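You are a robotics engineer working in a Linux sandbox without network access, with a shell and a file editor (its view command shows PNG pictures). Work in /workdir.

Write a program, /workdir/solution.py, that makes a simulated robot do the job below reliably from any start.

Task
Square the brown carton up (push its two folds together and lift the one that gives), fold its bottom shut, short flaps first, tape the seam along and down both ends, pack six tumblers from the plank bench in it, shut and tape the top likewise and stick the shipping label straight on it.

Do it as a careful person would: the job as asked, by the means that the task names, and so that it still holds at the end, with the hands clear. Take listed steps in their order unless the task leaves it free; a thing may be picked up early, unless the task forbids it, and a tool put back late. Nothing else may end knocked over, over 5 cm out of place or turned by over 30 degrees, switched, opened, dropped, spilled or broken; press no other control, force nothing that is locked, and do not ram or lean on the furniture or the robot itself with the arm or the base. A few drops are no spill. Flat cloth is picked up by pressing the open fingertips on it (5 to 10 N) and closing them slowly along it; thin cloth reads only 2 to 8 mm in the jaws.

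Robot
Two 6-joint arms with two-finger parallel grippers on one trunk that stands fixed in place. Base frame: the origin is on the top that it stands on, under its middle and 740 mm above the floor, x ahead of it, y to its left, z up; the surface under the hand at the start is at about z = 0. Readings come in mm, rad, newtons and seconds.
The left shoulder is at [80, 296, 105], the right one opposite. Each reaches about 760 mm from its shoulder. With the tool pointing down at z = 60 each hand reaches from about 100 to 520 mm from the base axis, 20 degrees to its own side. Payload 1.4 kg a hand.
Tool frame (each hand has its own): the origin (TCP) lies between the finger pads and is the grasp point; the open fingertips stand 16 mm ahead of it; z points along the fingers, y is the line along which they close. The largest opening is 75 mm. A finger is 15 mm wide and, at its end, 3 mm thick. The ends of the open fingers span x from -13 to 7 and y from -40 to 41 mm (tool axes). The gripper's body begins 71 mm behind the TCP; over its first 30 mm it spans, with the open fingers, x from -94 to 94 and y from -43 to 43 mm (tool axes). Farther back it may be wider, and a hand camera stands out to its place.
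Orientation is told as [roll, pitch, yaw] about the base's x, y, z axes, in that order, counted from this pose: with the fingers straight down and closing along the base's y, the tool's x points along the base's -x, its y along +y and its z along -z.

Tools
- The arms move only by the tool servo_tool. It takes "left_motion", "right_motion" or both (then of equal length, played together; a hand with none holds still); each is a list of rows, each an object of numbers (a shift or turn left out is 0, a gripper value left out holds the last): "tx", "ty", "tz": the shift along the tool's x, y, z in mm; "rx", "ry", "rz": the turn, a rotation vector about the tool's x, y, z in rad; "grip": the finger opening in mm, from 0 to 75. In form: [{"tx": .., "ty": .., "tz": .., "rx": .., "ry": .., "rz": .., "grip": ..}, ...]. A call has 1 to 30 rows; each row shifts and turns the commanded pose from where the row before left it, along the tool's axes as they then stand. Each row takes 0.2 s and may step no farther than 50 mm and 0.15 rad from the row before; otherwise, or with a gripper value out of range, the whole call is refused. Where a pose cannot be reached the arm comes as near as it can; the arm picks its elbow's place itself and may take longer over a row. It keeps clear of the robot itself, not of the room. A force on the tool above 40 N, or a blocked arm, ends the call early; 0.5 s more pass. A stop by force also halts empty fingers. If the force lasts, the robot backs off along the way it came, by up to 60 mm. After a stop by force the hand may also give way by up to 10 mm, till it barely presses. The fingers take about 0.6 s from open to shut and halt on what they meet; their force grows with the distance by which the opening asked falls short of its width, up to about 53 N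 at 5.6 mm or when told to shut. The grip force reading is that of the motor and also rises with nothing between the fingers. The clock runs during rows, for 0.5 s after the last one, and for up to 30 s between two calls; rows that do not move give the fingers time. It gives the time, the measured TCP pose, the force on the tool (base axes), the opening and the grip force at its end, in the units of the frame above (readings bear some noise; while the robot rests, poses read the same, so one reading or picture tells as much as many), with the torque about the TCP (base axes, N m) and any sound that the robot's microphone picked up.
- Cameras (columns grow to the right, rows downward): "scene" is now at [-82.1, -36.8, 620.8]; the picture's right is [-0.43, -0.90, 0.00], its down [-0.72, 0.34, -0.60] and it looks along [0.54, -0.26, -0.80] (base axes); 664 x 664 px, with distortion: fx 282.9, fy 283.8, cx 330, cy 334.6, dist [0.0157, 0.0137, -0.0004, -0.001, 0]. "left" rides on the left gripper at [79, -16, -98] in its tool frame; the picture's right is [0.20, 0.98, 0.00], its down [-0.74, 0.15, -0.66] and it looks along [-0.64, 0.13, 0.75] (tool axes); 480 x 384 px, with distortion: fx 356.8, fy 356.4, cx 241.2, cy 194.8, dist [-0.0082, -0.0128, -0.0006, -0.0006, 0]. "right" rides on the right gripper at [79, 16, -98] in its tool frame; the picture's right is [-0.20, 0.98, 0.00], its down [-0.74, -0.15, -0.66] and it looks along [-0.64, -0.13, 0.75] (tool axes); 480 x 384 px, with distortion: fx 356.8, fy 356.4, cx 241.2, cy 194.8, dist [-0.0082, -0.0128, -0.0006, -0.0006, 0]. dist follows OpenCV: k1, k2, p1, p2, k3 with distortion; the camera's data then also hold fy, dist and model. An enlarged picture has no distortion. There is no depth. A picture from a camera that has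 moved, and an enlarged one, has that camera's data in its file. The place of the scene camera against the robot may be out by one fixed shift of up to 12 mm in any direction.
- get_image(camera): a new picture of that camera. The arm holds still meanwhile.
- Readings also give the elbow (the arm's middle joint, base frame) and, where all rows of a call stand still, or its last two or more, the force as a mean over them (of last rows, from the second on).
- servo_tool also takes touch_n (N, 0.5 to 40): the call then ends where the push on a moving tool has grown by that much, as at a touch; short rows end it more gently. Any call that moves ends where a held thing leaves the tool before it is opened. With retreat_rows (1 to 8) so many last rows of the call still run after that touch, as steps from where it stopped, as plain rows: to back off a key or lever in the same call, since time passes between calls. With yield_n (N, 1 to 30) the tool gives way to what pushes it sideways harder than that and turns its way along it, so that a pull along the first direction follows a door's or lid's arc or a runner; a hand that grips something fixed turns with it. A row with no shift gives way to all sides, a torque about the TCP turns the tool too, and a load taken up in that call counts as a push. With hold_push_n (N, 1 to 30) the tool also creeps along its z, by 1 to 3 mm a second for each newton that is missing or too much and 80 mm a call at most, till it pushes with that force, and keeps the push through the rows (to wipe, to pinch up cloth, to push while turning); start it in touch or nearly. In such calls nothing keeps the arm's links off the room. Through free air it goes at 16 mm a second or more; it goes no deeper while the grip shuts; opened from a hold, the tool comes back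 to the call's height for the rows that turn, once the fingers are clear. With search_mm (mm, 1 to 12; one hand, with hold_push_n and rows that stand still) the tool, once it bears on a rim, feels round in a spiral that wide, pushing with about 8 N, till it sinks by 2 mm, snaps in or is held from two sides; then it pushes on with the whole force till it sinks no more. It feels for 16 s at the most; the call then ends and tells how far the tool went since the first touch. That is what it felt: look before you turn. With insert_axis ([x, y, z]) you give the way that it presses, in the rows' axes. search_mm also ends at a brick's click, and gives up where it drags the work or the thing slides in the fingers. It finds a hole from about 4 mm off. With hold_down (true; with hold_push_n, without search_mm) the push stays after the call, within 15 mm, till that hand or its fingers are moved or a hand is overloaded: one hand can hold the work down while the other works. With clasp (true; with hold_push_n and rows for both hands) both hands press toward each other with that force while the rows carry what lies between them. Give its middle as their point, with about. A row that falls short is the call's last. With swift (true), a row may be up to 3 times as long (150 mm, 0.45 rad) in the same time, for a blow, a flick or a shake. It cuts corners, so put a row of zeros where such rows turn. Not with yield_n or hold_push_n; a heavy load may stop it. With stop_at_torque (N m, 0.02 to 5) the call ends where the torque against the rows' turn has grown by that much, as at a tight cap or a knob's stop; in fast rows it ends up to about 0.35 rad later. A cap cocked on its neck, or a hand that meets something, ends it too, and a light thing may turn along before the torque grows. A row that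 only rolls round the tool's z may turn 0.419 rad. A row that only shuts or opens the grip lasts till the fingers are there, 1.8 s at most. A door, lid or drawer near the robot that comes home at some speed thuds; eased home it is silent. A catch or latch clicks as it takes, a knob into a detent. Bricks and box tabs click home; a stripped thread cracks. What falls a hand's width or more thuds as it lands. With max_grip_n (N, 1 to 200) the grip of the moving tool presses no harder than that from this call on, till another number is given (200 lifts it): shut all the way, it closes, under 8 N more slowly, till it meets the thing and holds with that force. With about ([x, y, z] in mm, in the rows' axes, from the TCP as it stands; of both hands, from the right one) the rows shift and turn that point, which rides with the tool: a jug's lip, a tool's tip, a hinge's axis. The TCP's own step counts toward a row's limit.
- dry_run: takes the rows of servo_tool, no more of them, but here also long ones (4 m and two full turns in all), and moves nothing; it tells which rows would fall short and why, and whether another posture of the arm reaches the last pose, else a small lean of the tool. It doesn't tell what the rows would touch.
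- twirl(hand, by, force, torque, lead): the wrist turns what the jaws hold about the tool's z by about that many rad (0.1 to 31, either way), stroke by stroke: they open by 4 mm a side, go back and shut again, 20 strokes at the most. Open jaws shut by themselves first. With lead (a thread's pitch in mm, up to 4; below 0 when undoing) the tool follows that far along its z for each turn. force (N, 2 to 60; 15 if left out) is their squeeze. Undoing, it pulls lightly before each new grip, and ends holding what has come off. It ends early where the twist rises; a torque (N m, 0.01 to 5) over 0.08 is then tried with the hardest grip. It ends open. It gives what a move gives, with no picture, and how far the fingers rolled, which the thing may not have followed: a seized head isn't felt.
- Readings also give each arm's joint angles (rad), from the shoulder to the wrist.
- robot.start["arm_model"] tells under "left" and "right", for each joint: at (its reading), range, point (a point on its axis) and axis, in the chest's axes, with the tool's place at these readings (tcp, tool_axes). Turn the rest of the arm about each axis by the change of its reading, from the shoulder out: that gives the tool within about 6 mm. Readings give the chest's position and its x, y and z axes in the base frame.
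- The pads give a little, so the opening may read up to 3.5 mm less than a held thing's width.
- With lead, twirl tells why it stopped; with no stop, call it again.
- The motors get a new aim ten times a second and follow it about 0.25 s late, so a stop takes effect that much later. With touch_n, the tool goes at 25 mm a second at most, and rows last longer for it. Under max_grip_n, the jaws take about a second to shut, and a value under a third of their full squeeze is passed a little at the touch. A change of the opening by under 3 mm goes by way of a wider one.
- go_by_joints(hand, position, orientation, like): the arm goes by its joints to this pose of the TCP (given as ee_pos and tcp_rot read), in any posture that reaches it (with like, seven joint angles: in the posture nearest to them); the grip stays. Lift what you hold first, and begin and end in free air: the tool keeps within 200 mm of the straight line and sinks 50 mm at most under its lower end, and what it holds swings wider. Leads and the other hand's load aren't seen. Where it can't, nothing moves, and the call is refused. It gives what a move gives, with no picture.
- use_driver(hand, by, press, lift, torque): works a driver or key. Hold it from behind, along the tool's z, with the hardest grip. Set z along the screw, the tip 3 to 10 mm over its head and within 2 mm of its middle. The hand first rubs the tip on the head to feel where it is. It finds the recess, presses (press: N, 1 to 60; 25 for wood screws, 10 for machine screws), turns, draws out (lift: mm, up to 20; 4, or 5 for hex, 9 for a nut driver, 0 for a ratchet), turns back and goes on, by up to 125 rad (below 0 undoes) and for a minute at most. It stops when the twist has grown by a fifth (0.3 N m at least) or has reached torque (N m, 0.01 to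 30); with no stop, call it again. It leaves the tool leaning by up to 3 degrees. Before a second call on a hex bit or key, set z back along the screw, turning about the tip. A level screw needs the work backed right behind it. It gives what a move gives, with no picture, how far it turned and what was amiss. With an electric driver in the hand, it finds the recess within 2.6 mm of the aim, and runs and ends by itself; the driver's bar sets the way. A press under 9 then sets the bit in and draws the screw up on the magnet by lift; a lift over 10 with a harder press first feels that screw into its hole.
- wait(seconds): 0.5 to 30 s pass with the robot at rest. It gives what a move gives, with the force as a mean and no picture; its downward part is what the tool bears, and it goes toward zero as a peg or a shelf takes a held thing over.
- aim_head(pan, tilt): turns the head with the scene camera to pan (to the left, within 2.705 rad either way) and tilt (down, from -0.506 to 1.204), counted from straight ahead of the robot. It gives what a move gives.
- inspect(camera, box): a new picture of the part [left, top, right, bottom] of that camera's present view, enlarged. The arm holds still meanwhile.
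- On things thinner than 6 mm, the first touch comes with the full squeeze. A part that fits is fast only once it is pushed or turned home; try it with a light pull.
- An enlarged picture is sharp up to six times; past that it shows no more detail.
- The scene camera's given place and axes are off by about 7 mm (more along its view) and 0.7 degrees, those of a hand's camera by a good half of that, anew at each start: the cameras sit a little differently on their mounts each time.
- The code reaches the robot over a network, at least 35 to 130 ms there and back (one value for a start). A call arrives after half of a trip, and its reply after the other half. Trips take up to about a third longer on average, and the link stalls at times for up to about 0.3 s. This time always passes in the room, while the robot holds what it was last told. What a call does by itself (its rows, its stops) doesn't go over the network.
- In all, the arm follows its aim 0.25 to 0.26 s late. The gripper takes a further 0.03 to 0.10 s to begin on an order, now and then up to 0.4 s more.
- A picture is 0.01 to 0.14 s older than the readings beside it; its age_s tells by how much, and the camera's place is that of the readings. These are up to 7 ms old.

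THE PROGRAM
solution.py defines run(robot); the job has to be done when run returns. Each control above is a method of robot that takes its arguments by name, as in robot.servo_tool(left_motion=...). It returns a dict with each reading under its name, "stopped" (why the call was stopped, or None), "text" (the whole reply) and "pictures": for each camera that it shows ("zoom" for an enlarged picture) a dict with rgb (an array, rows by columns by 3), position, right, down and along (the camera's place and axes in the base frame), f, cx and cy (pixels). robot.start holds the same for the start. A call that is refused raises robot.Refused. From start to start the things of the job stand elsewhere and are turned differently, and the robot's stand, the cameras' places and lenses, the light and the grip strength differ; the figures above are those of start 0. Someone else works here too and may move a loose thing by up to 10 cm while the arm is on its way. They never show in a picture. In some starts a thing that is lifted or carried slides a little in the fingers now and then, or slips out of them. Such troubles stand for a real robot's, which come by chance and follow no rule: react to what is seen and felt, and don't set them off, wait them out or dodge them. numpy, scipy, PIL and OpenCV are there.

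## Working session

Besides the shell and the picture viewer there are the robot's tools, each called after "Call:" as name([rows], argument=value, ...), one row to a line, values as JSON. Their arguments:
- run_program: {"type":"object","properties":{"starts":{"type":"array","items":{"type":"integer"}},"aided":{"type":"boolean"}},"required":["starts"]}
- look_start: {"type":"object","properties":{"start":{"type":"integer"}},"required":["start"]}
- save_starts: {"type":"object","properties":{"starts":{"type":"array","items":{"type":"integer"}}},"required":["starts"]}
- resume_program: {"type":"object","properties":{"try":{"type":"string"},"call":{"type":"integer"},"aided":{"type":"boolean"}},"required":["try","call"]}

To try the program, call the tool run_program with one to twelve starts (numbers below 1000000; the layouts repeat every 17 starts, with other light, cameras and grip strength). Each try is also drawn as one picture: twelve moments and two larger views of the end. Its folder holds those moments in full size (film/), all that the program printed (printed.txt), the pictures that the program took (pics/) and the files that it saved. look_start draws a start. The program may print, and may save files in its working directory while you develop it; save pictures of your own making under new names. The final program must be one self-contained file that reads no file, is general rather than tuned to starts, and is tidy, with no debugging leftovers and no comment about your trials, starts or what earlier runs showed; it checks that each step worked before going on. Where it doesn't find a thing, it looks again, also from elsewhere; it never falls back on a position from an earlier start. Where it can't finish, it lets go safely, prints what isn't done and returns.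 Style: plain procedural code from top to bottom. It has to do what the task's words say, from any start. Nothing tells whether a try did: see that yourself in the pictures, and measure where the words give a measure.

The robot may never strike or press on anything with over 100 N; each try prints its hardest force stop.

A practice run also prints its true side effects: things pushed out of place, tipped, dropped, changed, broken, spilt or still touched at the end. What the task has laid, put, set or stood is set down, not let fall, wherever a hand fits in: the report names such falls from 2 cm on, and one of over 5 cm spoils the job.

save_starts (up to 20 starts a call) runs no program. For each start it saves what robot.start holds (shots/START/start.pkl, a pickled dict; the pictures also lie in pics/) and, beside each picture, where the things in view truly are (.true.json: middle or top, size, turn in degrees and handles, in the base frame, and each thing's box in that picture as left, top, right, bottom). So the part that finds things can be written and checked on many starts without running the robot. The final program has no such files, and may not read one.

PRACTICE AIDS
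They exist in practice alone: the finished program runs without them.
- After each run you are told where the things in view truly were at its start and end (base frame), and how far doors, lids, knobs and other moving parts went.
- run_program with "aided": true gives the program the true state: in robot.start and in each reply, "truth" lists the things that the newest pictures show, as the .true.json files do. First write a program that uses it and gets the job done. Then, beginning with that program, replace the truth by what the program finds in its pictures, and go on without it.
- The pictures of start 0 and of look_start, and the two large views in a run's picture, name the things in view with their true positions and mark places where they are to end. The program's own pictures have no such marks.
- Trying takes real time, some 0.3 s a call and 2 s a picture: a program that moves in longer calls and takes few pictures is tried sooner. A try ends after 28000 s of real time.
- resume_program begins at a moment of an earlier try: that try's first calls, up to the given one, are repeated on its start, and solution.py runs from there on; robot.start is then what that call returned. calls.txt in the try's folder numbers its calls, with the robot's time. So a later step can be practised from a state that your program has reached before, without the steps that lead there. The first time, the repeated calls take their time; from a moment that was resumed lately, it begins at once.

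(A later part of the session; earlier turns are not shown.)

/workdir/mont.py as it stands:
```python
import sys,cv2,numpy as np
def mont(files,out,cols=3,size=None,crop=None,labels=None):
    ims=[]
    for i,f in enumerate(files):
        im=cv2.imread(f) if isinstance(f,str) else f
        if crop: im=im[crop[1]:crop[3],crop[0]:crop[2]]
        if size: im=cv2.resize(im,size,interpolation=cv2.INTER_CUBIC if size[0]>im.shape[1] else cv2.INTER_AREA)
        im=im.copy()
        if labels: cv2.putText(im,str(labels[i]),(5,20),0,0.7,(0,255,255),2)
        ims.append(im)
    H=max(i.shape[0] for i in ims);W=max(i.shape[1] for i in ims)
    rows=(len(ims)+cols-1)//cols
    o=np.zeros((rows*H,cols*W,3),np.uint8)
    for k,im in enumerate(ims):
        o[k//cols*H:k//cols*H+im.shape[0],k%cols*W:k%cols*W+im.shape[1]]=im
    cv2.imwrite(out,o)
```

```bash
cd /workdir && cat src/l_label.py dry.py dev.py sub.py
```

```text
# ---------------------------------------------------------------- the label

LABEL_SITES = [place(240, -60, 30), place(200, 40, 10), place(200, -40, -20), place(230, 40, 35), place(260, -100, 30),
               place(200, 40, -25), place(180, 100, 0), place(220, -120, 0), place(200, -120, 35)]
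LABEL_OUTLINE = np.array([(x, y, z) for x, z in ((50, -18), (0, -5)) for y in (-38, 38)], float)


def pinch(azimuth, lean, up, back=0):
    """The fingers above and below the label's free end, in the label's frame."""
    return fingers_at(vec(-35, -20 * np.sin(azimuth), 0) - back * rz(azimuth) @ X, wedge(azimuth, np.pi / 2 - lean, up))


def laying_poses(spot, azimuth, up, pitch):
    """The label hangs steeply, touches down with its far end and is bent down along the spot."""
    x, z = 50 - 85 * np.cos(pitch + 0.08), 85 * np.sin(pitch + 0.08)
    return [spot @ pose((along, 0, height), ry(pitch)) @ pose(35 * X) @ pinch(azimuth, 0, up)
            for along, height in ((x, z + 40), (x, z + 10), (x, z - 2), (x - 10, z - 14), (x - 24, z - 32), (-28, 22))]


def dab_poses(hand, spot, alongs, other=None):
    """The roomiest way to press the fingertips on the label at these places along it: above each, then on it."""
    turns = (leaning(-SIDE[hand] * azimuth, tilt) @ rz(roll)
             for tilt in (0.3, 0.5, 0.7) for azimuth in (0.9, 1.25, 0.5, 1.6) for roll in (0, 0.7, -0.7))
    return roomiest(hand, ([fingers_at(apply(spot, (x, 0, z)), R) for x in alongs for z in (35, 0)] for R in turns),
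                    36, ['carton'], other, ample=12)


def label_plan():
    """The best way to pick the label and to lay it along the seam on one half of the carton, with the carton where it
    stands or at another site: its margin, the site, the hand, the poses for both and for the helping hand, the spot."""
    label, here, best = STATE['label'], STATE['carton'], (-np.inf,)
    for site in [here] + LABEL_SITES:
        note_carton(here, TOP_TAPED)
        limit = 14 if site is here else min(14, carton_clasp(site)[0] + 8, sweep_room(
            frames_along([here, site], 50), pieces_of(loop(rectangle(-104, 104, -74, 74, 73)))[:, 0],
            [box for name, box in STATE['solids'].items() if name != 'carton']))
        note_carton(site, TOP_TAPED)
        for hand, azimuth, up in itertools.product(('right', 'left'), np.radians([0, 25, -25, 50, -50, 75, -75]), (1, -1)):
            if best[0] >= limit:
                break
            ways = ([shifted(label @ pinch(azimuth, lean, up, 35), 50 * Z), label @ pinch(azimuth, lean, up, 35),
                     label @ pinch(azimuth, lean, up), shifted(label @ pinch(azimuth, lean, up), 75 * Z)] for lean in (0.4, 0.5, 0.3))
            picking, pick = roomiest(hand, ways, 30, ['label', 'feeder'], ample=limit)
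            for side, turn, pitch in itertools.product((-1, 1), (0, 180), (1.0, 1.15)):
                if picking <= best[0]:
                    break
                spot = site @ place(0, 26 * side, turn) @ pose(97 * Z)
                laying, lay = roomiest(hand, [laying_poses(spot, azimuth, up, pitch)], 0, ample=picking)
                if laying > best[0]:
                    helping, help_poses = dab_poses(OTHER[hand], spot, [32], arm_at(hand, lay[-1], 0))
                    if min(laying, helping + 2) > best[0]:
                        best = (min(laying, helping + 2), site, hand, pick, lay, help_poses, spot, azimuth, up)
        if best[0] >= 11:
            break
    note_carton(here, TOP_TAPED)
    print('label plan', round(best[0]), best[1][:2, 3], round(np.degrees(yaw_of(best[1]))), best[2], np.degrees(best[7]), best[8])  # DEV
    return best


def confirm_label():
    """With the hands beside it, makes sure that the label still lies where it did, from the head or else from a hand."""
    label = STATE['label']
    if not (label_shows(look_at(corners(label, (-90, 90), (-80, 80), (0,))), label) or any(label_shows(look(h), label) for h in SIDE)):
        raise Trouble('the label has been moved')


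def lay_label(hand, pick, lay, help_poses, azimuth, up):
    """Pinches the label off the feeder and lays it; the other hand pins it while the fingers slide off."""
    helper = OTHER[hand]
    park(helper)
    travel({hand: 30}, **{hand: pick[0]})
    confirm_label()
    lead = steer(hand, pick[1], within=2, step=15)
    steer(hand, pick[2], lead=lead, within=2)
    set_grip(hand, 0, max_grip_n=200)
    STATE['holding'][hand] = ('label', None, None)
    STATE['held'][hand] = apply(inverse(pinch(azimuth, 0, up)), LABEL_OUTLINE)
    move(step=6, **{hand: pick[3]})
    snap([STATE['label'][:3, 3] + s * vec(100, 100, 50) for s in (1, -1)])  # DEV
    STATE['labelled'] = True
    del STATE['solids']['label']
    travel(**{hand: lay[0]})
    lead = 0 * Z
    for T in lay[1:]:
        lead = steer(hand, T, lead=lead, within=2, step=6)
    STATE['held'][hand] = np.zeros((0, 3))
    travel({helper: 36}, **{helper: help_poses[0]})
    dab(helper, help_poses[1], 8)
    snap()  # DEV
    let_go(hand, 16)
    move(step=6, **{hand: aim(hand) @ pose(-50 * Z)})
    move(step=15, **{helper: help_poses[0], hand: raised(hand, aim(hand), 20)})
    park('left', 'right')


def dab(hand, T, push):
    """Presses straight down at T, without a sideways slide."""
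    lead = steer(hand, shifted(T, 14 * Z), within=2, axes=(1, 1, 0))
    move(step=6, **{hand: shifted(pushing(hand, T, -push * Z), lead)})


def smooth_label(spot):
    """Presses the label on from its middle to its ends."""
    plans = [(*dab_poses(h, spot, (0, 36, -20, -38)), h) for h in SIDE]
    _, poses, hand = max(plans, key=lambda plan: plan[0])
    travel({hand: 36}, **{hand: poses[0]})
    for above, T in zip(poses[::2], poses[1::2]):
        move(step=20, **{hand: above})
        dab(hand, T, 8)
        move(step=12, **{hand: above})
    park(hand)
# kinematic dry run of the whole job with faked perception:  python3 dry.py LAYOUT [last step]
import os,sys,pickle,inspect,time,builtins,numpy as np
seed=int(sys.argv[1]); n=seed%100; rng=np.random.default_rng(seed); os.makedirs('/tmp/dry%d'%seed,exist_ok=True); os.chdir('/tmp/dry%d'%seed)
import glob
src=''.join(open(f).read() for f in sorted(glob.glob('/workdir/src/*.py'))).replace('\ndef run(robot)','\ndef final_run(robot)')+open('/workdir/dev.py').read()
g={}; exec(compile(src,'solution.py','exec'),g); globals().update({k:v for k,v in g.items() if not k.startswith('__') and k!='print'})
S=STATE; L=pickle.load(open('/workdir/layouts.pkl','rb'))[n]
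QUIET=('   roll','   lift','   fold','   drag','   levels','   shoved','   packed','take','MARK','   carton')
def say(*a,**k):
    if not (a and isinstance(a[0],str) and a[0].startswith(QUIET)): builtins.print(*[round(float(x),1) if isinstance(x,(float,np.floating)) else x for x in a])
g['print']=say
WORST={}
class Fake:
    class Refused(Exception): pass
    start=pickle.load(open('/workdir/shots/2/start.pkl','rb'))
    def servo_tool(s,left_motion=None,right_motion=None,**kw):
        r=dict(S['reading']); names=[]; f=sys._getframe()
        while f: names.append(f.f_code.co_name); f=f.f_back
        who=next(x for x in names[1:] if x not in ('g','play','move','steer','set_grip','go','roll','lift','bear_down','<genexpr>','<listcomp>','swing','dab','let_go'))
        for h,m in (('left',left_motion),('right',right_motion)):
            if not m: continue
            T=S['command'][h]; q=true_joints(h,aim(h)); U=fk(h,q-joint_error(h,q-joint_error(h,q))); r[h+'_ee_pos']=list(U[:3,3]); r[h+'_tcp_rot']=list(Rotation.from_matrix(U[:3,:3]@TOOL_DOWN).as_euler('xyz'))
            for row in m[::-1]:
                if np.linalg.norm([row['tx'],row['ty'],row['tz']])>50 or np.linalg.norm([row['rx'],row['ry'],row['rz']])>0.15: print('   ROW TOO LONG',who,h,row)
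                out=hand_points(h,row.get('grip',r[h+'_finger_gap'])); V=to_true(h,T); clouds,thick=postures(h,V,out)
                vals={'reach':100*reach_margin(h,V)+8,'body':body_room(h,clouds)+5}
                load=apply(V,S['held'][h]); pts=np.vstack([clouds[0],load]); ar=np.r_[thick,np.zeros(len(load))]
                for name,box in S['solids'].items():
                    if name=='carton' and who!='travel': continue
                    if who in ('take_tumbler','grip_tumbler','put_tumbler') and name.startswith('tumbler') and np.linalg.norm((S['tumblers'][name]-T[:3,3])[:2])<30: continue
                    if who in ('take_gun','put_gun_down') and name in GUN_PARTS or 'drag_gun' in names and name in GUN_PARTS or who=='lay_label' and name in ('label',) or 'slide_feeder' in names and name=='feeder': continue
                    vals[name]=(solid_distance(pts,box)-ar).min()
                for k,v in vals.items():
                    if v<4: WORST[(who,h,k)]=min(WORST.get((who,h,k),99),round(v))
                T=T@inverse(pose([row['tx'],row['ty'],row['tz']],turn_matrix([row['rx'],row['ry'],row['rz']])))
            if 'grip' in m[-1]:
                r[h+'_finger_gap']=m[-1]['grip']
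                if m[-1]['grip']==0 and 'set_grip' in names: r[h+'_finger_gap']={'take_gun':22,'grip_tumbler':47}.get(names[names.index('set_grip')+1],0)
            k=len(m)
        r['clock']+=0.2*k+0.7; r['stopped']=None; r['text']=''; r['heard']='snap' if 'tape_seam' in names and '<genexpr>' in names else 'rip'
        return r
    def __getattr__(s,n): return lambda **kw: S['reading']
def nothing(*a,**k): return None
for name in ('look','look_at','snap','confirm_carton','confirm_label','true_up_gun','carton_view','mark','DEV_CARTON'): g[name]=nothing
def parked(): park('left','right')
for name in ('see_tumblers','see_gun','see_label'): g[name]=parked
def fake_survey():
    swing(left=PARKED,right=PARKED)
    S['solids']['wall']=solid(L['wall'],(0,200),(-2000,2000),(-100,1500)); S['solids']['leaflet']=solid(L['leaflet']@pose(R=ry(np.pi/6)),(0,170),(-210,210),(0,306))
    S['wood']=pickle.load(open('/workdir/woods.pkl','rb'))[n]
    note_label(L['label']); note_carton(L['flat'],FLAT); note_gun(L['gun'])
    for k,t in enumerate(L['tumblers']): note_tumbler('tumbler %d'%k,t)
    S['homes']={'label':S['label'],'gun':S['gun']}; S['carton view']=None
def see_carton(*e):
    if e: note_carton(e[0][0]@(place(*rng.normal(size=2)*5,rng.normal()*(4 if e[0][1] is FLAT else 2.2)) if seed>99 else np.eye(4)),e[0][1])
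    elif seed>99 and S['shape'] is FLAT: note_carton(S['carton']@place(*rng.normal(size=2)*7,rng.normal()*6),FLAT)
    return S['shape']
g.update(see_carton=see_carton,confirm_gun=lambda:S['gun'],feel_down=lambda *a:0,tape_shows=lambda:True,fit_carton=lambda v,s,f,*a:(f,1),
    fit_label=lambda v,f:(f,vec(100,76)),see_flaps=lambda *k:[0,0] if S['shape'] is UPRIGHT else [80,80],
    confirm_tumbler=lambda h,s:0*Z,fit_skewed=lambda v,s,f:(f,1,0))
_sq=square_carton
def fake_square():
    keep=g['pushing']; g['pushing']=lambda h,T,*a:T; _sq(); g['pushing']=keep
g['square_carton']=fake_square
_ts=tape_seam
g['tape_seam']=lambda *a:_ts(*a) or True
begin(Fake())
if seed>99:
    cals=sorted(glob.glob('/workdir/runs/09*/mark_calibrate.pkl')+glob.glob('/workdir/runs/08*/mark_calibrate.pkl')+glob.glob('/workdir/runs/059*/mark_cal.pkl'))
    c=pickle.load(open(cals[rng.integers(len(cals))],'rb'))[0]; S.update({k:c[k] for k in ('offset','shift','sag')})
    L['tumblers']=[t+np.r_[rng.normal(size=2)*2,0][:len(t)] for t in L['tumblers']]
fake_survey()
for step,words in STEPS[2:]:
    t=time.time(); c=S['reading']['clock']; WORST.clear()
    try: step()
    except Trouble as e:
        import traceback; print('TROUBLE',step.__name__,e,[f.name for f in traceback.extract_tb(sys.exc_info()[2])][1:]); print(WORST); S['shape name']=shape_name(S['shape']); os.makedirs('/tmp/dry%d'%seed,exist_ok=True); pickle.dump(({k:v for k,v in S.items() if k not in ('robot','reading')}|{'reading':{k:v for k,v in S['reading'].items() if k!='pictures'}},0),open('/tmp/dry%d/mark_end.pkl'%seed,'wb')); break
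    print('==',step.__name__,'cpu %d sim %d'%(time.time()-t,S['reading']['clock']-c),' '.join('%s.%s.%s=%d'%(a,b[0],k,v) for (a,b,k),v in WORST.items()))
    if step.__name__ in sys.argv[2:]: break
# ---- development harness (never part of the final program)
import pickle, time, json, os, traceback, builtins, glob
np.set_printoptions(precision=2, suppress=True, linewidth=220)
DEV = {'calls': 0, 't0': time.time(), 'troubles': 0}
SHAPES = {n: globals()[n] for n in 'FLAT TUBE STANDING HALF_FOLDED BOTTOM_FOLDED BOTTOM_TAPED ON_END UPRIGHT TOP_CREASED TOP_FOLDED TOP_TAPED'.split()}
rad = np.radians
def print(*a, **k):
    with open('log.txt', 'a') as f: builtins.print('[%d]' % DEV['calls'], *a, file=f)
    if a and isinstance(a[0], str) and a[0].startswith(('While', 'Not done', 'The ')): builtins.print('[%d]' % DEV['calls'], *a)
class Counted:
    def __init__(s, robot): s._r = robot; s.start = robot.start; s.Refused = robot.Refused
    def __getattr__(s, name):
        f = getattr(s._r, name)
        def g(**kw):
            DEV['calls'] += 1
            r = f(**kw)
            if name == 'servo_tool':
                with open('log.pkl', 'ab') as o: pickle.dump((DEV['calls'], dict(STATE['command']), {k: v for k, v in r.items() if k != 'pictures'}), o)
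                if r.get('heard') and 'rip' not in str(r['heard']): print('   HEARD', r['heard'])
            return r
        return g
def DEV_VIEW(name, view):
    os.makedirs('views', exist_ok=True)
    pickle.dump({k: v for k, v in view.items() if k != 'rgb'} | {'name': name, 'truth': STATE.get('truth'), 'hands': {h: where(h) for h in SIDE}, 'gaps': {h: gap(h) for h in SIDE}, 'carton': STATE.get('carton')}, open('views/%03d.pkl' % DEV['calls'], 'wb'))
    view['call'] = DEV['calls']
    cv2.imwrite('views/%03d.png' % DEV['calls'], view['rgb'][..., ::-1], [cv2.IMWRITE_PNG_COMPRESSION, 1])
def shape_name(shape): return next((n for n, s in SHAPES.items() if s is shape), None)
def mark(name):
    st = {k: v for k, v in STATE.items() if k not in ('robot', 'shape', 'truth')}
    for k in ('overview', 'carton view'):
        if st.get(k): st[k] = {a: b for a, b in st[k].items() if a not in ('tones', 'card')}
    st['reading'] = {k: v for k, v in st['reading'].items() if k != 'pictures'}
    st['shape name'] = shape_name(STATE.get('shape'))
    pickle.dump((st, DEV['calls']), open('mark_%s.pkl' % name, 'wb'))
    print('MARK', name, 'clock', STATE['reading']['clock'], 'real', round(time.time() - DEV['t0']), 'cpu', round(time.process_time()))
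def restore(run, name):
    st, DEV['calls'] = pickle.load(open('/workdir/runs/%s/mark_%s.pkl' % (run, name), 'rb'))
    STATE.update(st)
    if st.get('shape name'): STATE['shape'] = SHAPES[st['shape name']]
def truth(*keys):
    return [t for t in (STATE.get('truth') or []) if any(k in t['name'] for k in keys)]
def angles():
    short = lambda n: ''.join({'back': 'K', 'bottom': 'b', 'top': 't', 'flap': '', 'wall': ''}.get(w, w[0].upper()) for w in n.split()[2:]) or 'C'
    if STATE.get('truth'): print('      ', ' '.join(sorted('%s=%s' % (short(t['name']), round(t['now']) if 'now' in t else (t.get('centre') or t.get('top'), t.get('yaw'), t.get('tilt'))) for t in truth('brown carton'))).replace('.0,', ',').replace(', ', ','))
def DEV_CARTON(frame, supports):
    print('   carton', frame[:2, 3].round(), round(np.degrees(yaw_of(frame)), 1), np.round(supports, 2)); angles()
class Halt(Exception): pass
def DEV_TROUBLE(step, tried):
    DEV['troubles'] += 1; DEV['grave'] = DEV.get('grave', 0) + ('not where' not in str(__import__('sys').exc_info()[1]))
    print(''.join(traceback.format_exc().split('\n    ')[0:0]), [f.name for f in traceback.extract_tb(__import__('sys').exc_info()[2])][1:])
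    mark('trouble%d' % DEV['troubles']); look('scene')
    if 'carton' in STATE: snap()
    if DEV['grave'] >= DEV.get('halt', 99) or DEV['troubles'] > 8: raise Halt()
def snap(points=None):
    if DEV.get('snaps', True):
        v = look_at(corners(STATE['carton'], (-130, 130), (-110, 110), (0, 230)) if points is None else points); angles(); return v
def from_mark(robot, marks):
    """restores the mark that matches the moment resumed; gives its name"""
    def miss(m):
        r = pickle.load(open('/workdir/runs/%s/mark_%s.pkl' % m, 'rb'))[0]['reading']
        return abs(r['clock'] - robot.start['clock']) / 300 + sum(np.abs(np.subtract(r[h + '_joint angles'], robot.start[h + '_joint angles'])).sum() for h in SIDE)
    m = min(marks, key=miss); restore(*m); builtins.print('resumed', m, DEV['calls']); print('resumed', m)
    return m[1]
def job(first=None, last=None):
    names = [s.__name__ for s, _ in STEPS]
    for step, words in STEPS[names.index(first) + 1 if first else 0:names.index(last) + 1 if last else None]:
        if not see_through(step, words):
            builtins.print('FAILED at', step.__name__); withdraw(); return False
        mark(step.__name__)
    return True
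def run(robot):
    begin(Counted(robot))
    try:
        experiment(robot)
    except Halt:
        builtins.print('halted')
    except Exception:
        print(traceback.format_exc()); builtins.print(traceback.format_exc()[-500:])
    mark('end'); builtins.print('calls', DEV['calls'], 'clock', round(STATE['reading']['clock']), 'real', round(time.time() - DEV['t0']))
def replay_state(run, call):
    """the arms' state after a call of an earlier run"""
    with open('/workdir/runs/%s/log.pkl' % run, 'rb') as f:
        while True:
            try: n, cmd, r = pickle.load(f)
            except EOFError: break
            if n > call: break
            STATE['command'] = cmd; STATE['reading'] = r
    DEV['calls'] = call; STATE['astray'] = set()
def felt(h, point=TIP):
    q = ik(h, read_pose(h))[0]; tau = (ik(h, STATE['command'][h])[0] - q) * STIFFNESS
    w = 1 / np.array([1, 1, 1, .15, .15, .15])
    return np.linalg.lstsq((jacobian(h, q, point)[:3] * 1e-3).T * w[:, None], tau * w, rcond=None)[0]
say = builtins.print
def sub(f,a,b):
    f=f if f.endswith('dry.py') or f.startswith('dev') else 'src/'+f
    s=open(f).read(); assert s.count(a)>=1,(f,a); open(f,'w').write(s.replace(a,b))
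def cut(f,a,b,new):
    f='src/'+f; s=open(f).read(); i=s.index(a); j=s.index(b,i) if b else len(s); open(f,'w').write(s[:i]+new+s[j:])
```

```bash
cd /workdir && cat src/h_tumbler.py
```

```text
# ---------------------------------------------------------------- tumblers

GLASS_GRIP = 49.0
GRASP_TILTS = (0, 0.3, 0.5, 0.7)
RIGHTING = [(np.pi, 0.9), (0, -0.6), (np.pi, 0.72)]
ROW_Y = 39.0


def from_under_label(spot):
    """The shift that takes a tumbler at that spot out from under the label, which overhangs its feeder."""
    if 'label' not in STATE['solids']:
        return 0 * Z
    shifts = (far * rz(heading)[:, 0] for far in (0, 6, 12, 18, 100) for heading in np.arange(12) * np.pi / 6)
    return next(shift for shift in shifts if solid_distance(vec(*spot[:2], 5) + shift, STATE['solids']['label']) > 32)


def tumbler_grasp(hand, spot, tilt, name):
    """The roomiest pose with that tilt for holding a tumbler at a spot on the bench, and its margin."""
    if np.linalg.norm(from_under_label(spot)) > 20:
        return -np.inf, None
    grasps = (pose((*spot[:2], GLASS_GRIP), leaning(bearing(spot, hand) + turn, tilt))
              for turn in np.radians([0, 20, -20, 40, -40, 60, -60, 80, -80, 100, -100]))
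    margin, way = roomiest(hand, ([T, raised(hand, T, 25), raised(hand, T, 65)] for T in grasps
                                  if reach_margin(hand, shifted(T, 12 * Z)) > 0.05), 68, [name], ample=14)
    return margin, way and way[0]


def grippable(name):
    return any(tumbler_grasp(hand, STATE['tumblers'][name], tilt, name)[0] > 3 for tilt in GRASP_TILTS for hand in SIDE)


def confirm_tumbler(hand, spot):
    """How far off its spot the hand's camera sees the tumbler under it. A place that surprises has to show in two
    pictures. Seen at a flat angle, a rim that seems nearer or farther is rather higher or lower."""
    (x, y), expected = spot[:2], 0 * Z
    for _ in range(2):
        view = look(hand)
        rims = tumblers_in(view, (x - 18, x + 18, y - 18, y + 18), hidden=5)
        off = min((vec(*(rim - (x, y)), 0) for score, rim in rims if score > 0.45), default=1e3 * X, key=np.linalg.norm)
        sight = unit(vec(x, y, GLASS_HEIGHT) - view['T'][:3, 3])
        off = off - sight * (off @ sight) * np.clip((0.75 + sight[2]) / 0.3, 0, 0.9)
        print('take', hand, spot[:2].round(), off.round(1), sight[2].round(2))  # DEV
        if np.linalg.norm(off - expected) < 4 and np.linalg.norm(off) < 15:
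            return off
        expected = off
    raise Trouble('a tumbler is not where it was')


def grip_tumbler(hand, name, grasp, frame, rest):
    """Grips the tumbler that has that pose, and lifts it. With the hand at rest, it would stand on the bench."""
    move(step=15, **{hand: [raised(hand, grasp, 30), grasp]})
    if not 38 < set_grip(hand, 0, max_grip_n=15) < 54:
        set_grip(hand, 68)
        raise Trouble('the fingers have missed a tumbler')
    forget_tumbler(name)
    STATE['holding'][hand] = (name, rest, rest[2, 3] + (inverse(frame) @ where(hand))[2, 3] - (inverse(frame) @ grasp)[2, 3])
    STATE['held'][hand] = apply(inverse(grasp) @ frame, tumbler_outline(6))
    out = shifted(grasp, from_under_label(frame[:3, 3]))
    move(step=20, **{hand: [raised(hand, out, up) for up in (6, 30, 65)]})


def take_tumbler(hand, name, grasp):
    travel({hand: 68}, **{hand: raised(hand, grasp, 65)})
    move(step=20, **{hand: raised(hand, grasp, 40)})
    off = confirm_tumbler(hand, grasp[:3, 3])
    grip_tumbler(hand, name, shifted(grasp, off), pose(grasp[:3, 3] * [1, 1, 0] + off), shifted(grasp, off * [1, 1, 0]))


def let_go(hand, opening):
    set_grip(hand, opening)
    del STATE['holding'][hand]
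    STATE['held'][hand], STATE['load'][hand] = np.zeros((0, 3)), (0, None)


def put_tumbler(hand, spot):
    name, _, height = STATE['holding'][hand]
    spot = shifted(spot, (height - spot[2, 3]) * Z)
    travel(**{hand: raised(hand, spot, 65)})
    move(step=15, **{hand: [raised(hand, spot, 30), raised(hand, spot, 8), shifted(spot, -3 * Z)]})
    here = where(hand)
    let_go(hand, 68)
    note_tumbler(name, here[:3, 3])
    move(step=20, **{hand: [raised(hand, spot, 30), raised(hand, spot, 65)]})


def free_spots(name, zones):
    """Places on the bench where a tumbler would stand clear of the zones and of everything else."""
    grid, free = (a[::4, ::4] for a in STATE['wood'])
    spots = grid[(free > 40) & (grid[..., 0] > 100) & (grid[..., 0] < 560) & (np.abs(grid[..., 1]) < 520)]
    for margin, box in [(35, zone) for zone in zones] + [(58, box) for n, box in STATE['solids'].items() if n != name]:
        spots = spots[solid_distance(spots + 10 * Z, box) > margin]
    return spots


def side_grasps(hand, frame, name, tilts):
    """The roomiest of these (turn, tilt) for gripping a fallen tumbler across: the margin and the hand's pose."""
    heading, middle = np.arctan2(frame[1, 2], frame[0, 2]), apply(frame, 42 * Z) + 2 * Z
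    poses = (pose(middle, leaning(heading + turn, tilt)) for turn, tilt in tilts)
    margin, way = roomiest(hand, ([T, raised(hand, T, 30), raised(hand, T, 70)] for T in poses
                                  if reach_margin(hand, shifted(T, 10 * Z)) > 0.07), 68, [name], ample=10)
    return margin, way and way[0]


def resting_pose(hand, name, hold, upright):
    """Where the hand that holds a fallen tumbler so can stand it on the bench, or else lay it down so that a hand can."""
    frame = STATE['fallen'][name]
    spots = sorted(free_spots(name, []), key=lambda spot: abs(base_distance(hand, spot) - 400) + np.linalg.norm(spot - frame[:3, 3]) / 3)
    for spot, yaw in itertools.product(spots[:80:2], range(0, 360, 30)):
        there = place(*spot[:2], yaw) @ (np.eye(4) if upright else pose((-29, 0, frame[2, 3]), ry(1.48)))
        T = there @ hold
        if (reach_margin(hand, shifted(T, 10 * Z)) > 0.1 and roomiest(hand, [[T, raised(hand, T, 65)]], 68, [name])[0] > 10
                and (upright or any(side_grasps(h, there, name, RIGHTING)[0] >= 10 for h in SIDE))):
            return T
    return None


def stand_up(name):
    """Grips a fallen tumbler across, the hand tilted along it, and turns it upright. Where no such grip has room, it is
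    first laid down elsewhere."""
    frame = STATE['fallen'][name]
    for tilts, hand in itertools.product((RIGHTING, [(turn, tilt) for tilt in (0, 0.35, 0.7) for turn in (np.pi, 0)]), SIDE):
        margin, grasp = side_grasps(hand, frame, name, tilts)
        rest = resting_pose(hand, name, inverse(frame) @ grasp, tilts is RIGHTING) if margin > 2 else None
        if rest is not None:
            print('stand up', hand, tilts is RIGHTING, margin)  # DEV
            park(OTHER[hand])
            travel({hand: 72}, **{hand: raised(hand, grasp, 70)})
            grip_tumbler(hand, name, grasp, frame, rest)
            return put_tumbler(hand, rest)
    raise Trouble('no hand can stand a fallen tumbler up')


def gather_tumblers():
    """Finds the tumblers that are not packed yet, and stands up any that has fallen over."""
    for _ in range(6):
        see_tumblers()
        if not STATE['fallen']:
            return
        STATE['missed'] = True
        stand_up(next(iter(STATE['fallen'])))
    raise Trouble('a tumbler does not stay upright')


def pull_free(name):
    """Takes a tumbler's wall loosely between the fingertips and slides it out of a tight spot. Tells whether it could."""
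    spot, boxes = STATE['tumblers'][name], [box for other, box in STATE['solids'].items() if other != name]
    for far, heading, hand, turn in itertools.product((40, 70), np.radians(np.arange(0, 360, 30)), SIDE, (np.pi / 2, -np.pi / 2)):
        shift = far * rz(heading)[:, 0]
        fork = fingers_at(spot + 22 * unit(shift) + 56 * Z, leaning(heading + turn, 0), vec(-5, 0, 0))
        way = [raised(hand, fork, 60), shifted(fork, 20 * Z), fork, shifted(fork, shift), shifted(fork, shift + 20 * Z)]
        if (roomiest(hand, [way], 20, [name])[0] > 4 and sweep_room(frames_along([pose(spot), pose(spot + shift)], 20), tumbler_outline(12), boxes) > 12
                and max(tumbler_grasp(hand, spot + shift, tilt, name)[0] for tilt in GRASP_TILTS[:2]) > 10):
            print('pull free', hand, spot, shift)  # DEV
            park(OTHER[hand])
            travel({hand: 68}, **{hand: way[0]})
            fix = confirm_tumbler(hand, spot)
            way = [shifted(T, fix) for T in way]
            set_grip(hand, 20, max_grip_n=200)
            move(step=10, **{hand: way[1:3]})
            set_grip(hand, 8)
            move(step=6, **{hand: way[3]})
            set_grip(hand, 18)
            move(step=10, **{hand: [way[4], raised(hand, way[4], 40)]})
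            note_tumbler(name, spot + fix + shift)
            return True
    return False


def relocate(name, spots, takers=()):
    """Moves a tumbler to the first of these spots that a hand can set it down on, and from which these takers can
    grip it upright. Tells whether there was one."""
    for needed in (10, 3):
        grasps = [(h, tilt, *tumbler_grasp(h, STATE['tumblers'][name], tilt, name)) for tilt in GRASP_TILTS for h in SIDE]
        grasps = [grasp for grasp in grasps if grasp[2] > needed]
        for spot in spots if grasps else ():
            for hand, tilt, _, grasp in grasps:
                margin, there = tumbler_grasp(hand, spot, tilt, name)
                if margin > needed and all(tumbler_grasp(h, spot, 0, name)[0] > needed for h in takers):
                    print('relocate', hand, tilt, spot[:2])  # DEV
                    park(OTHER[hand])
                    take_tumbler(hand, name, grasp)
                    put_tumbler(hand, there)
                    return True
    return False


def clear_tumblers(zones):
    """Sets the tumblers that stand in these zones aside, if possible where the hands that will pack them reach well."""
    def blocking():
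        return [n for n, spot in STATE['tumblers'].items() if min(solid_distance(spot + 10 * Z, zone) for zone in zones) < 30]

    def best_spots(name):
        aside = [spot for n, spot in STATE['tumblers'].items() if n not in blocking()]
        short = [h for h in ('right', 'left') if sum(base_distance(h, spot) < 440 for spot in aside) < 3] or ['left']
        return sorted(free_spots(name, zones), key=lambda spot: np.linalg.norm(spot - STATE['tumblers'][name]) + 3 * min(
            max(0, base_distance(h, spot) - 435) + 30 * k for k, h in enumerate(short)))

    while names := sorted(blocking(), key=lambda n: -STATE['tumblers'][n][0]):
        if not any(relocate(name, best_spots(name)) for name in names) and not any(pull_free(name) for name in names if not grippable(name)):
            raise Trouble('a tumbler cannot be moved out of the way')
    park('left', 'right')


def well_path(hand, x, y, heights):
    """Poses above one another in the open carton, tilted only as far as the wrist needs at each height."""
    path = []
    for z in heights:
        poses = [STATE['carton'] @ pose((x, y, z), leaning(-SIDE[hand] * np.pi / 2, tilt)) for tilt in np.arange(0, 0.9, 0.04)]
        path.append(next((T for T in poses if reach_margin(hand, T) > 0.05), poses[0]))
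    return path


def shove_tumbler(hand, end):
    """With shut fingers, pushes the last tumbler of the hand's row into the corner at that end."""
    y = ROW_Y * SIDE[hand]
    set_grip(hand, 0, max_grip_n=200)
    move(step=15, **{hand: well_path(hand, -14 * end, y, (120, 56))})
    steer(hand, well_path(hand, 46 * end, y, (56,))[0], within=3, step=6, axes=(1, 1, 0))
    print('   shoved', tip_in(STATE['carton'], hand).round())  # DEV
    move(step=20, **{hand: well_path(hand, 25 * end, y, (70, 120, 155, 185, 215, 245))})


def pack_tumbler(hand):
    """Sets the held tumbler down in the hand's own row: the first two on the short flaps, whence they go into the
    corners, the third between them."""
    end = (1, -1, 0)[STATE['packed'].count(hand)]
    seat = (9 if end else 5) + STATE['holding'][hand][2]
    path = well_path(hand, 44 * end, ROW_Y * SIDE[hand], (245, 215, 185, 155, 120, seat + 10, seat - 3))
    confirm_carton()
    travel(**{hand: path[0]})
    width = gap(hand)
    move(step=15, **{hand: path[1:]})
    above = where(hand)[2, 3] - seat
    print('   packed', hand, tip_in(STATE['carton'], hand, (0, 0, 0)).round(), round(above), gap(hand))  # DEV
    if above > 12 or gap(hand) < width - 3:
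        move(step=15, **{hand: path[4::-1]})
        raise Trouble('a tumbler does not go down to the floor of the carton')
    let_go(hand, 56)
    STATE['packed'].append(hand)
    move(step=15, **{hand: path[4]})
    if end:
        shove_tumbler(hand, end)
    else:
        move(step=20, **{hand: path[3::-1]})


def pack_next():
    """Packs one tumbler, or else moves one to where a hand whose row isn't full can grip it upright."""
    hands = [h for h in ('right', 'left') if STATE['packed'].count(h) < 3]
    options = [(base_distance(OTHER[h], spot), h, name, *tumbler_grasp(h, spot, 0, name))
               for h in hands for name, spot in STATE['tumblers'].items()]
    options = [option for option in options if option[3] > 5]
    if options:
        _, hand, name, _, grasp = max(options, key=lambda option: option[0])
        park(OTHER[hand])
        take_tumbler(hand, name, grasp)
        pack_tumbler(hand)
        park(hand)
        see_carton()
    elif not any(relocate(name, sorted(free_spots(name, []), key=lambda s: np.linalg.norm(s - spot)
                                       + 5 * max(0, base_distance(hands[0], s) - 430)), hands[:1])
                 for name, spot in list(STATE['tumblers'].items())):
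        if not any(pull_free(name) for name in list(STATE['tumblers']) if not grippable(name)):
            raise Trouble('no hand can get at a tumbler')
```

```bash
cd /workdir && cat devlib.py | head -60; cat build.py; grep -l TROUBLE /tmp/mc/*.txt | head -30; ls /tmp/mc | wc -l
```

```text
import glob,pickle,sys
exec(''.join(open(f).read() for f in sorted(glob.glob('/workdir/src/*.py'))))
np.set_printoptions(precision=2,suppress=True,linewidth=220)
from mont import mont
def rundir(r): return sorted(glob.glob(f'/workdir/runs/{r}*'))[-1]
def loadview(run,n):
    d=rundir(run); v=pickle.load(open(f'{d}/views/{n:03d}.pkl','rb'))
    v['rgb']=cv2.imread(f'{d}/views/{n:03d}.png')[...,::-1].copy(); return v
def viewlist(run): return sorted(int(f.split('/')[-1][:-4]) for f in glob.glob(rundir(run)+'/views/*.pkl'))
def down(yaw=0, tilt=0, az=None):
    az = yaw if az is None else az
    return rz(az) @ ry(-tilt) @ rz(yaw - az) @ TOOL_DOWN
def logs(run):
    out=[]
    with open(rundir(run)+'/log.pkl','rb') as f:
        while True:
            try: out.append(pickle.load(f))
            except EOFError: return out
rad=np.radians
def blank(): STATE.update(sag=np.zeros(6), load={h:(0,None) for h in SIDE}, offset={h:np.zeros(6) for h in SIDE}, shift={h:np.zeros(3) for h in SIDE},held={h:np.zeros((0,3)) for h in SIDE},solids={})
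def dense(hand,g):
    P=hand_points(hand,g); ex=[]
    for s in (1,-1):
        prof=[(16,2,-4),(0,4.5,-19),(-15,7,-35),(-28,12,-48),(-42,18,-62),(-50,22,-77),(-58,27,-92),(-70,27,-92)]
        ex+=[(x,s*min(g/2+th,56),z) for z,th,x0 in prof for x in np.linspace(x0,7,6)]
        ex+=[(x,s*43,z) for z in (-75,-95) for x in np.linspace(-92,5,6)]
    return np.vstack([P,ex])
def forces(run,mark='end',lo=0,hi=9999,point=TIP):
    st,_=pickle.load(open(rundir(run)+'/mark_%s.pkl'%mark,'rb')); STATE.update(st)
    for n,cmd,r in logs(run):
        if not lo<=n<=hi: continue
        out=[]
        for h in SIDE:
            qc=ik(h,cmd[h])[0]; q=ik(h,read_pose(h,r))[0]; tau=(qc-q)*STIFFNESS
            J=jacobian(h,q,point)[:3]*1e-3; w=1/np.array([1,1,1,.15,.15,.15])
            F=np.linalg.lstsq(J.T*w[:,None],tau*w,rcond=None)[0]
            out.append('%s tip %s F %s'%(h[0],apply(to_true(h,read_pose(h,r)),point).round(),F.round(1)))
        print(n,' | '.join(out))
import json
def layout(n):
    out={}
    for f in glob.glob(f'/workdir/shots/{n}/pics/*.true.json'):
        d=json.load(open(f)); d=d if isinstance(d,list) else d.get('things',d)
        for t in d:
            p=t.get('centre') or t.get('top') or t.get('middle')
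            out[(t['name'],tuple(p))]=t
    return list(out.values())
def named(L,name): return [t for t in L if t['name']==name]
SURVEY=[0,1,2,3,4,6,7,9,10,12,14,16]
def sv(n,call): return loadview('059_start%d'%n if n!=1 else '059_start1/../059_start1',call)
def rundir(r):
    return r if r.startswith('/') else '/workdir/runs/'+r if os.path.isdir('/workdir/runs/'+r) else sorted(glob.glob(f'/workdir/runs/{r}*'))[-1]
import os
def state(run,mark='end'): STATE.update(pickle.load(open(rundir(run)+'/mark_%s.pkl'%mark,'rb'))[0])
def all_truth(run):
    out={}
    for c in viewlist(run):
        v=pickle.load(open(f'{rundir(run)}/views/{c:03d}.pkl','rb'))
        for t in v['truth'] or []: out[(t['name'],tuple(t.get('centre') or t.get('top') or t.get('middle')))]=t
    return list(out.values())
import sys,glob
src=''.join(open(f).read() for f in sorted(glob.glob('/workdir/src/*.py')))
if sys.argv[1]=='final':
    src='\n'.join(l for l in src.split('\n') if '# DEV' not in l)
else:
    src=src.replace('\ndef run(robot)','\ndef final_run(robot)')+'\n'+open('/workdir/dev.py').read()+'\n'+open(sys.argv[1]).read()
compile(src,'solution.py','exec')
open('/workdir/solution.py','w').write(src)
/tmp/mc/202.txt
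/tmp/mc/206.txt
/tmp/mc/209.txt
/tmp/mc/210.txt
/tmp/mc/216.txt
/tmp/mc/303.txt
/tmp/mc/304.txt
/tmp/mc/306.txt
/tmp/mc/307.txt
/tmp/mc/310.txt
/tmp/mc/406.txt
/tmp/mc/416.txt
/tmp/mc/501.txt
/tmp/mc/506.txt
/tmp/mc/512.txt
/tmp/mc/514.txt
49
```

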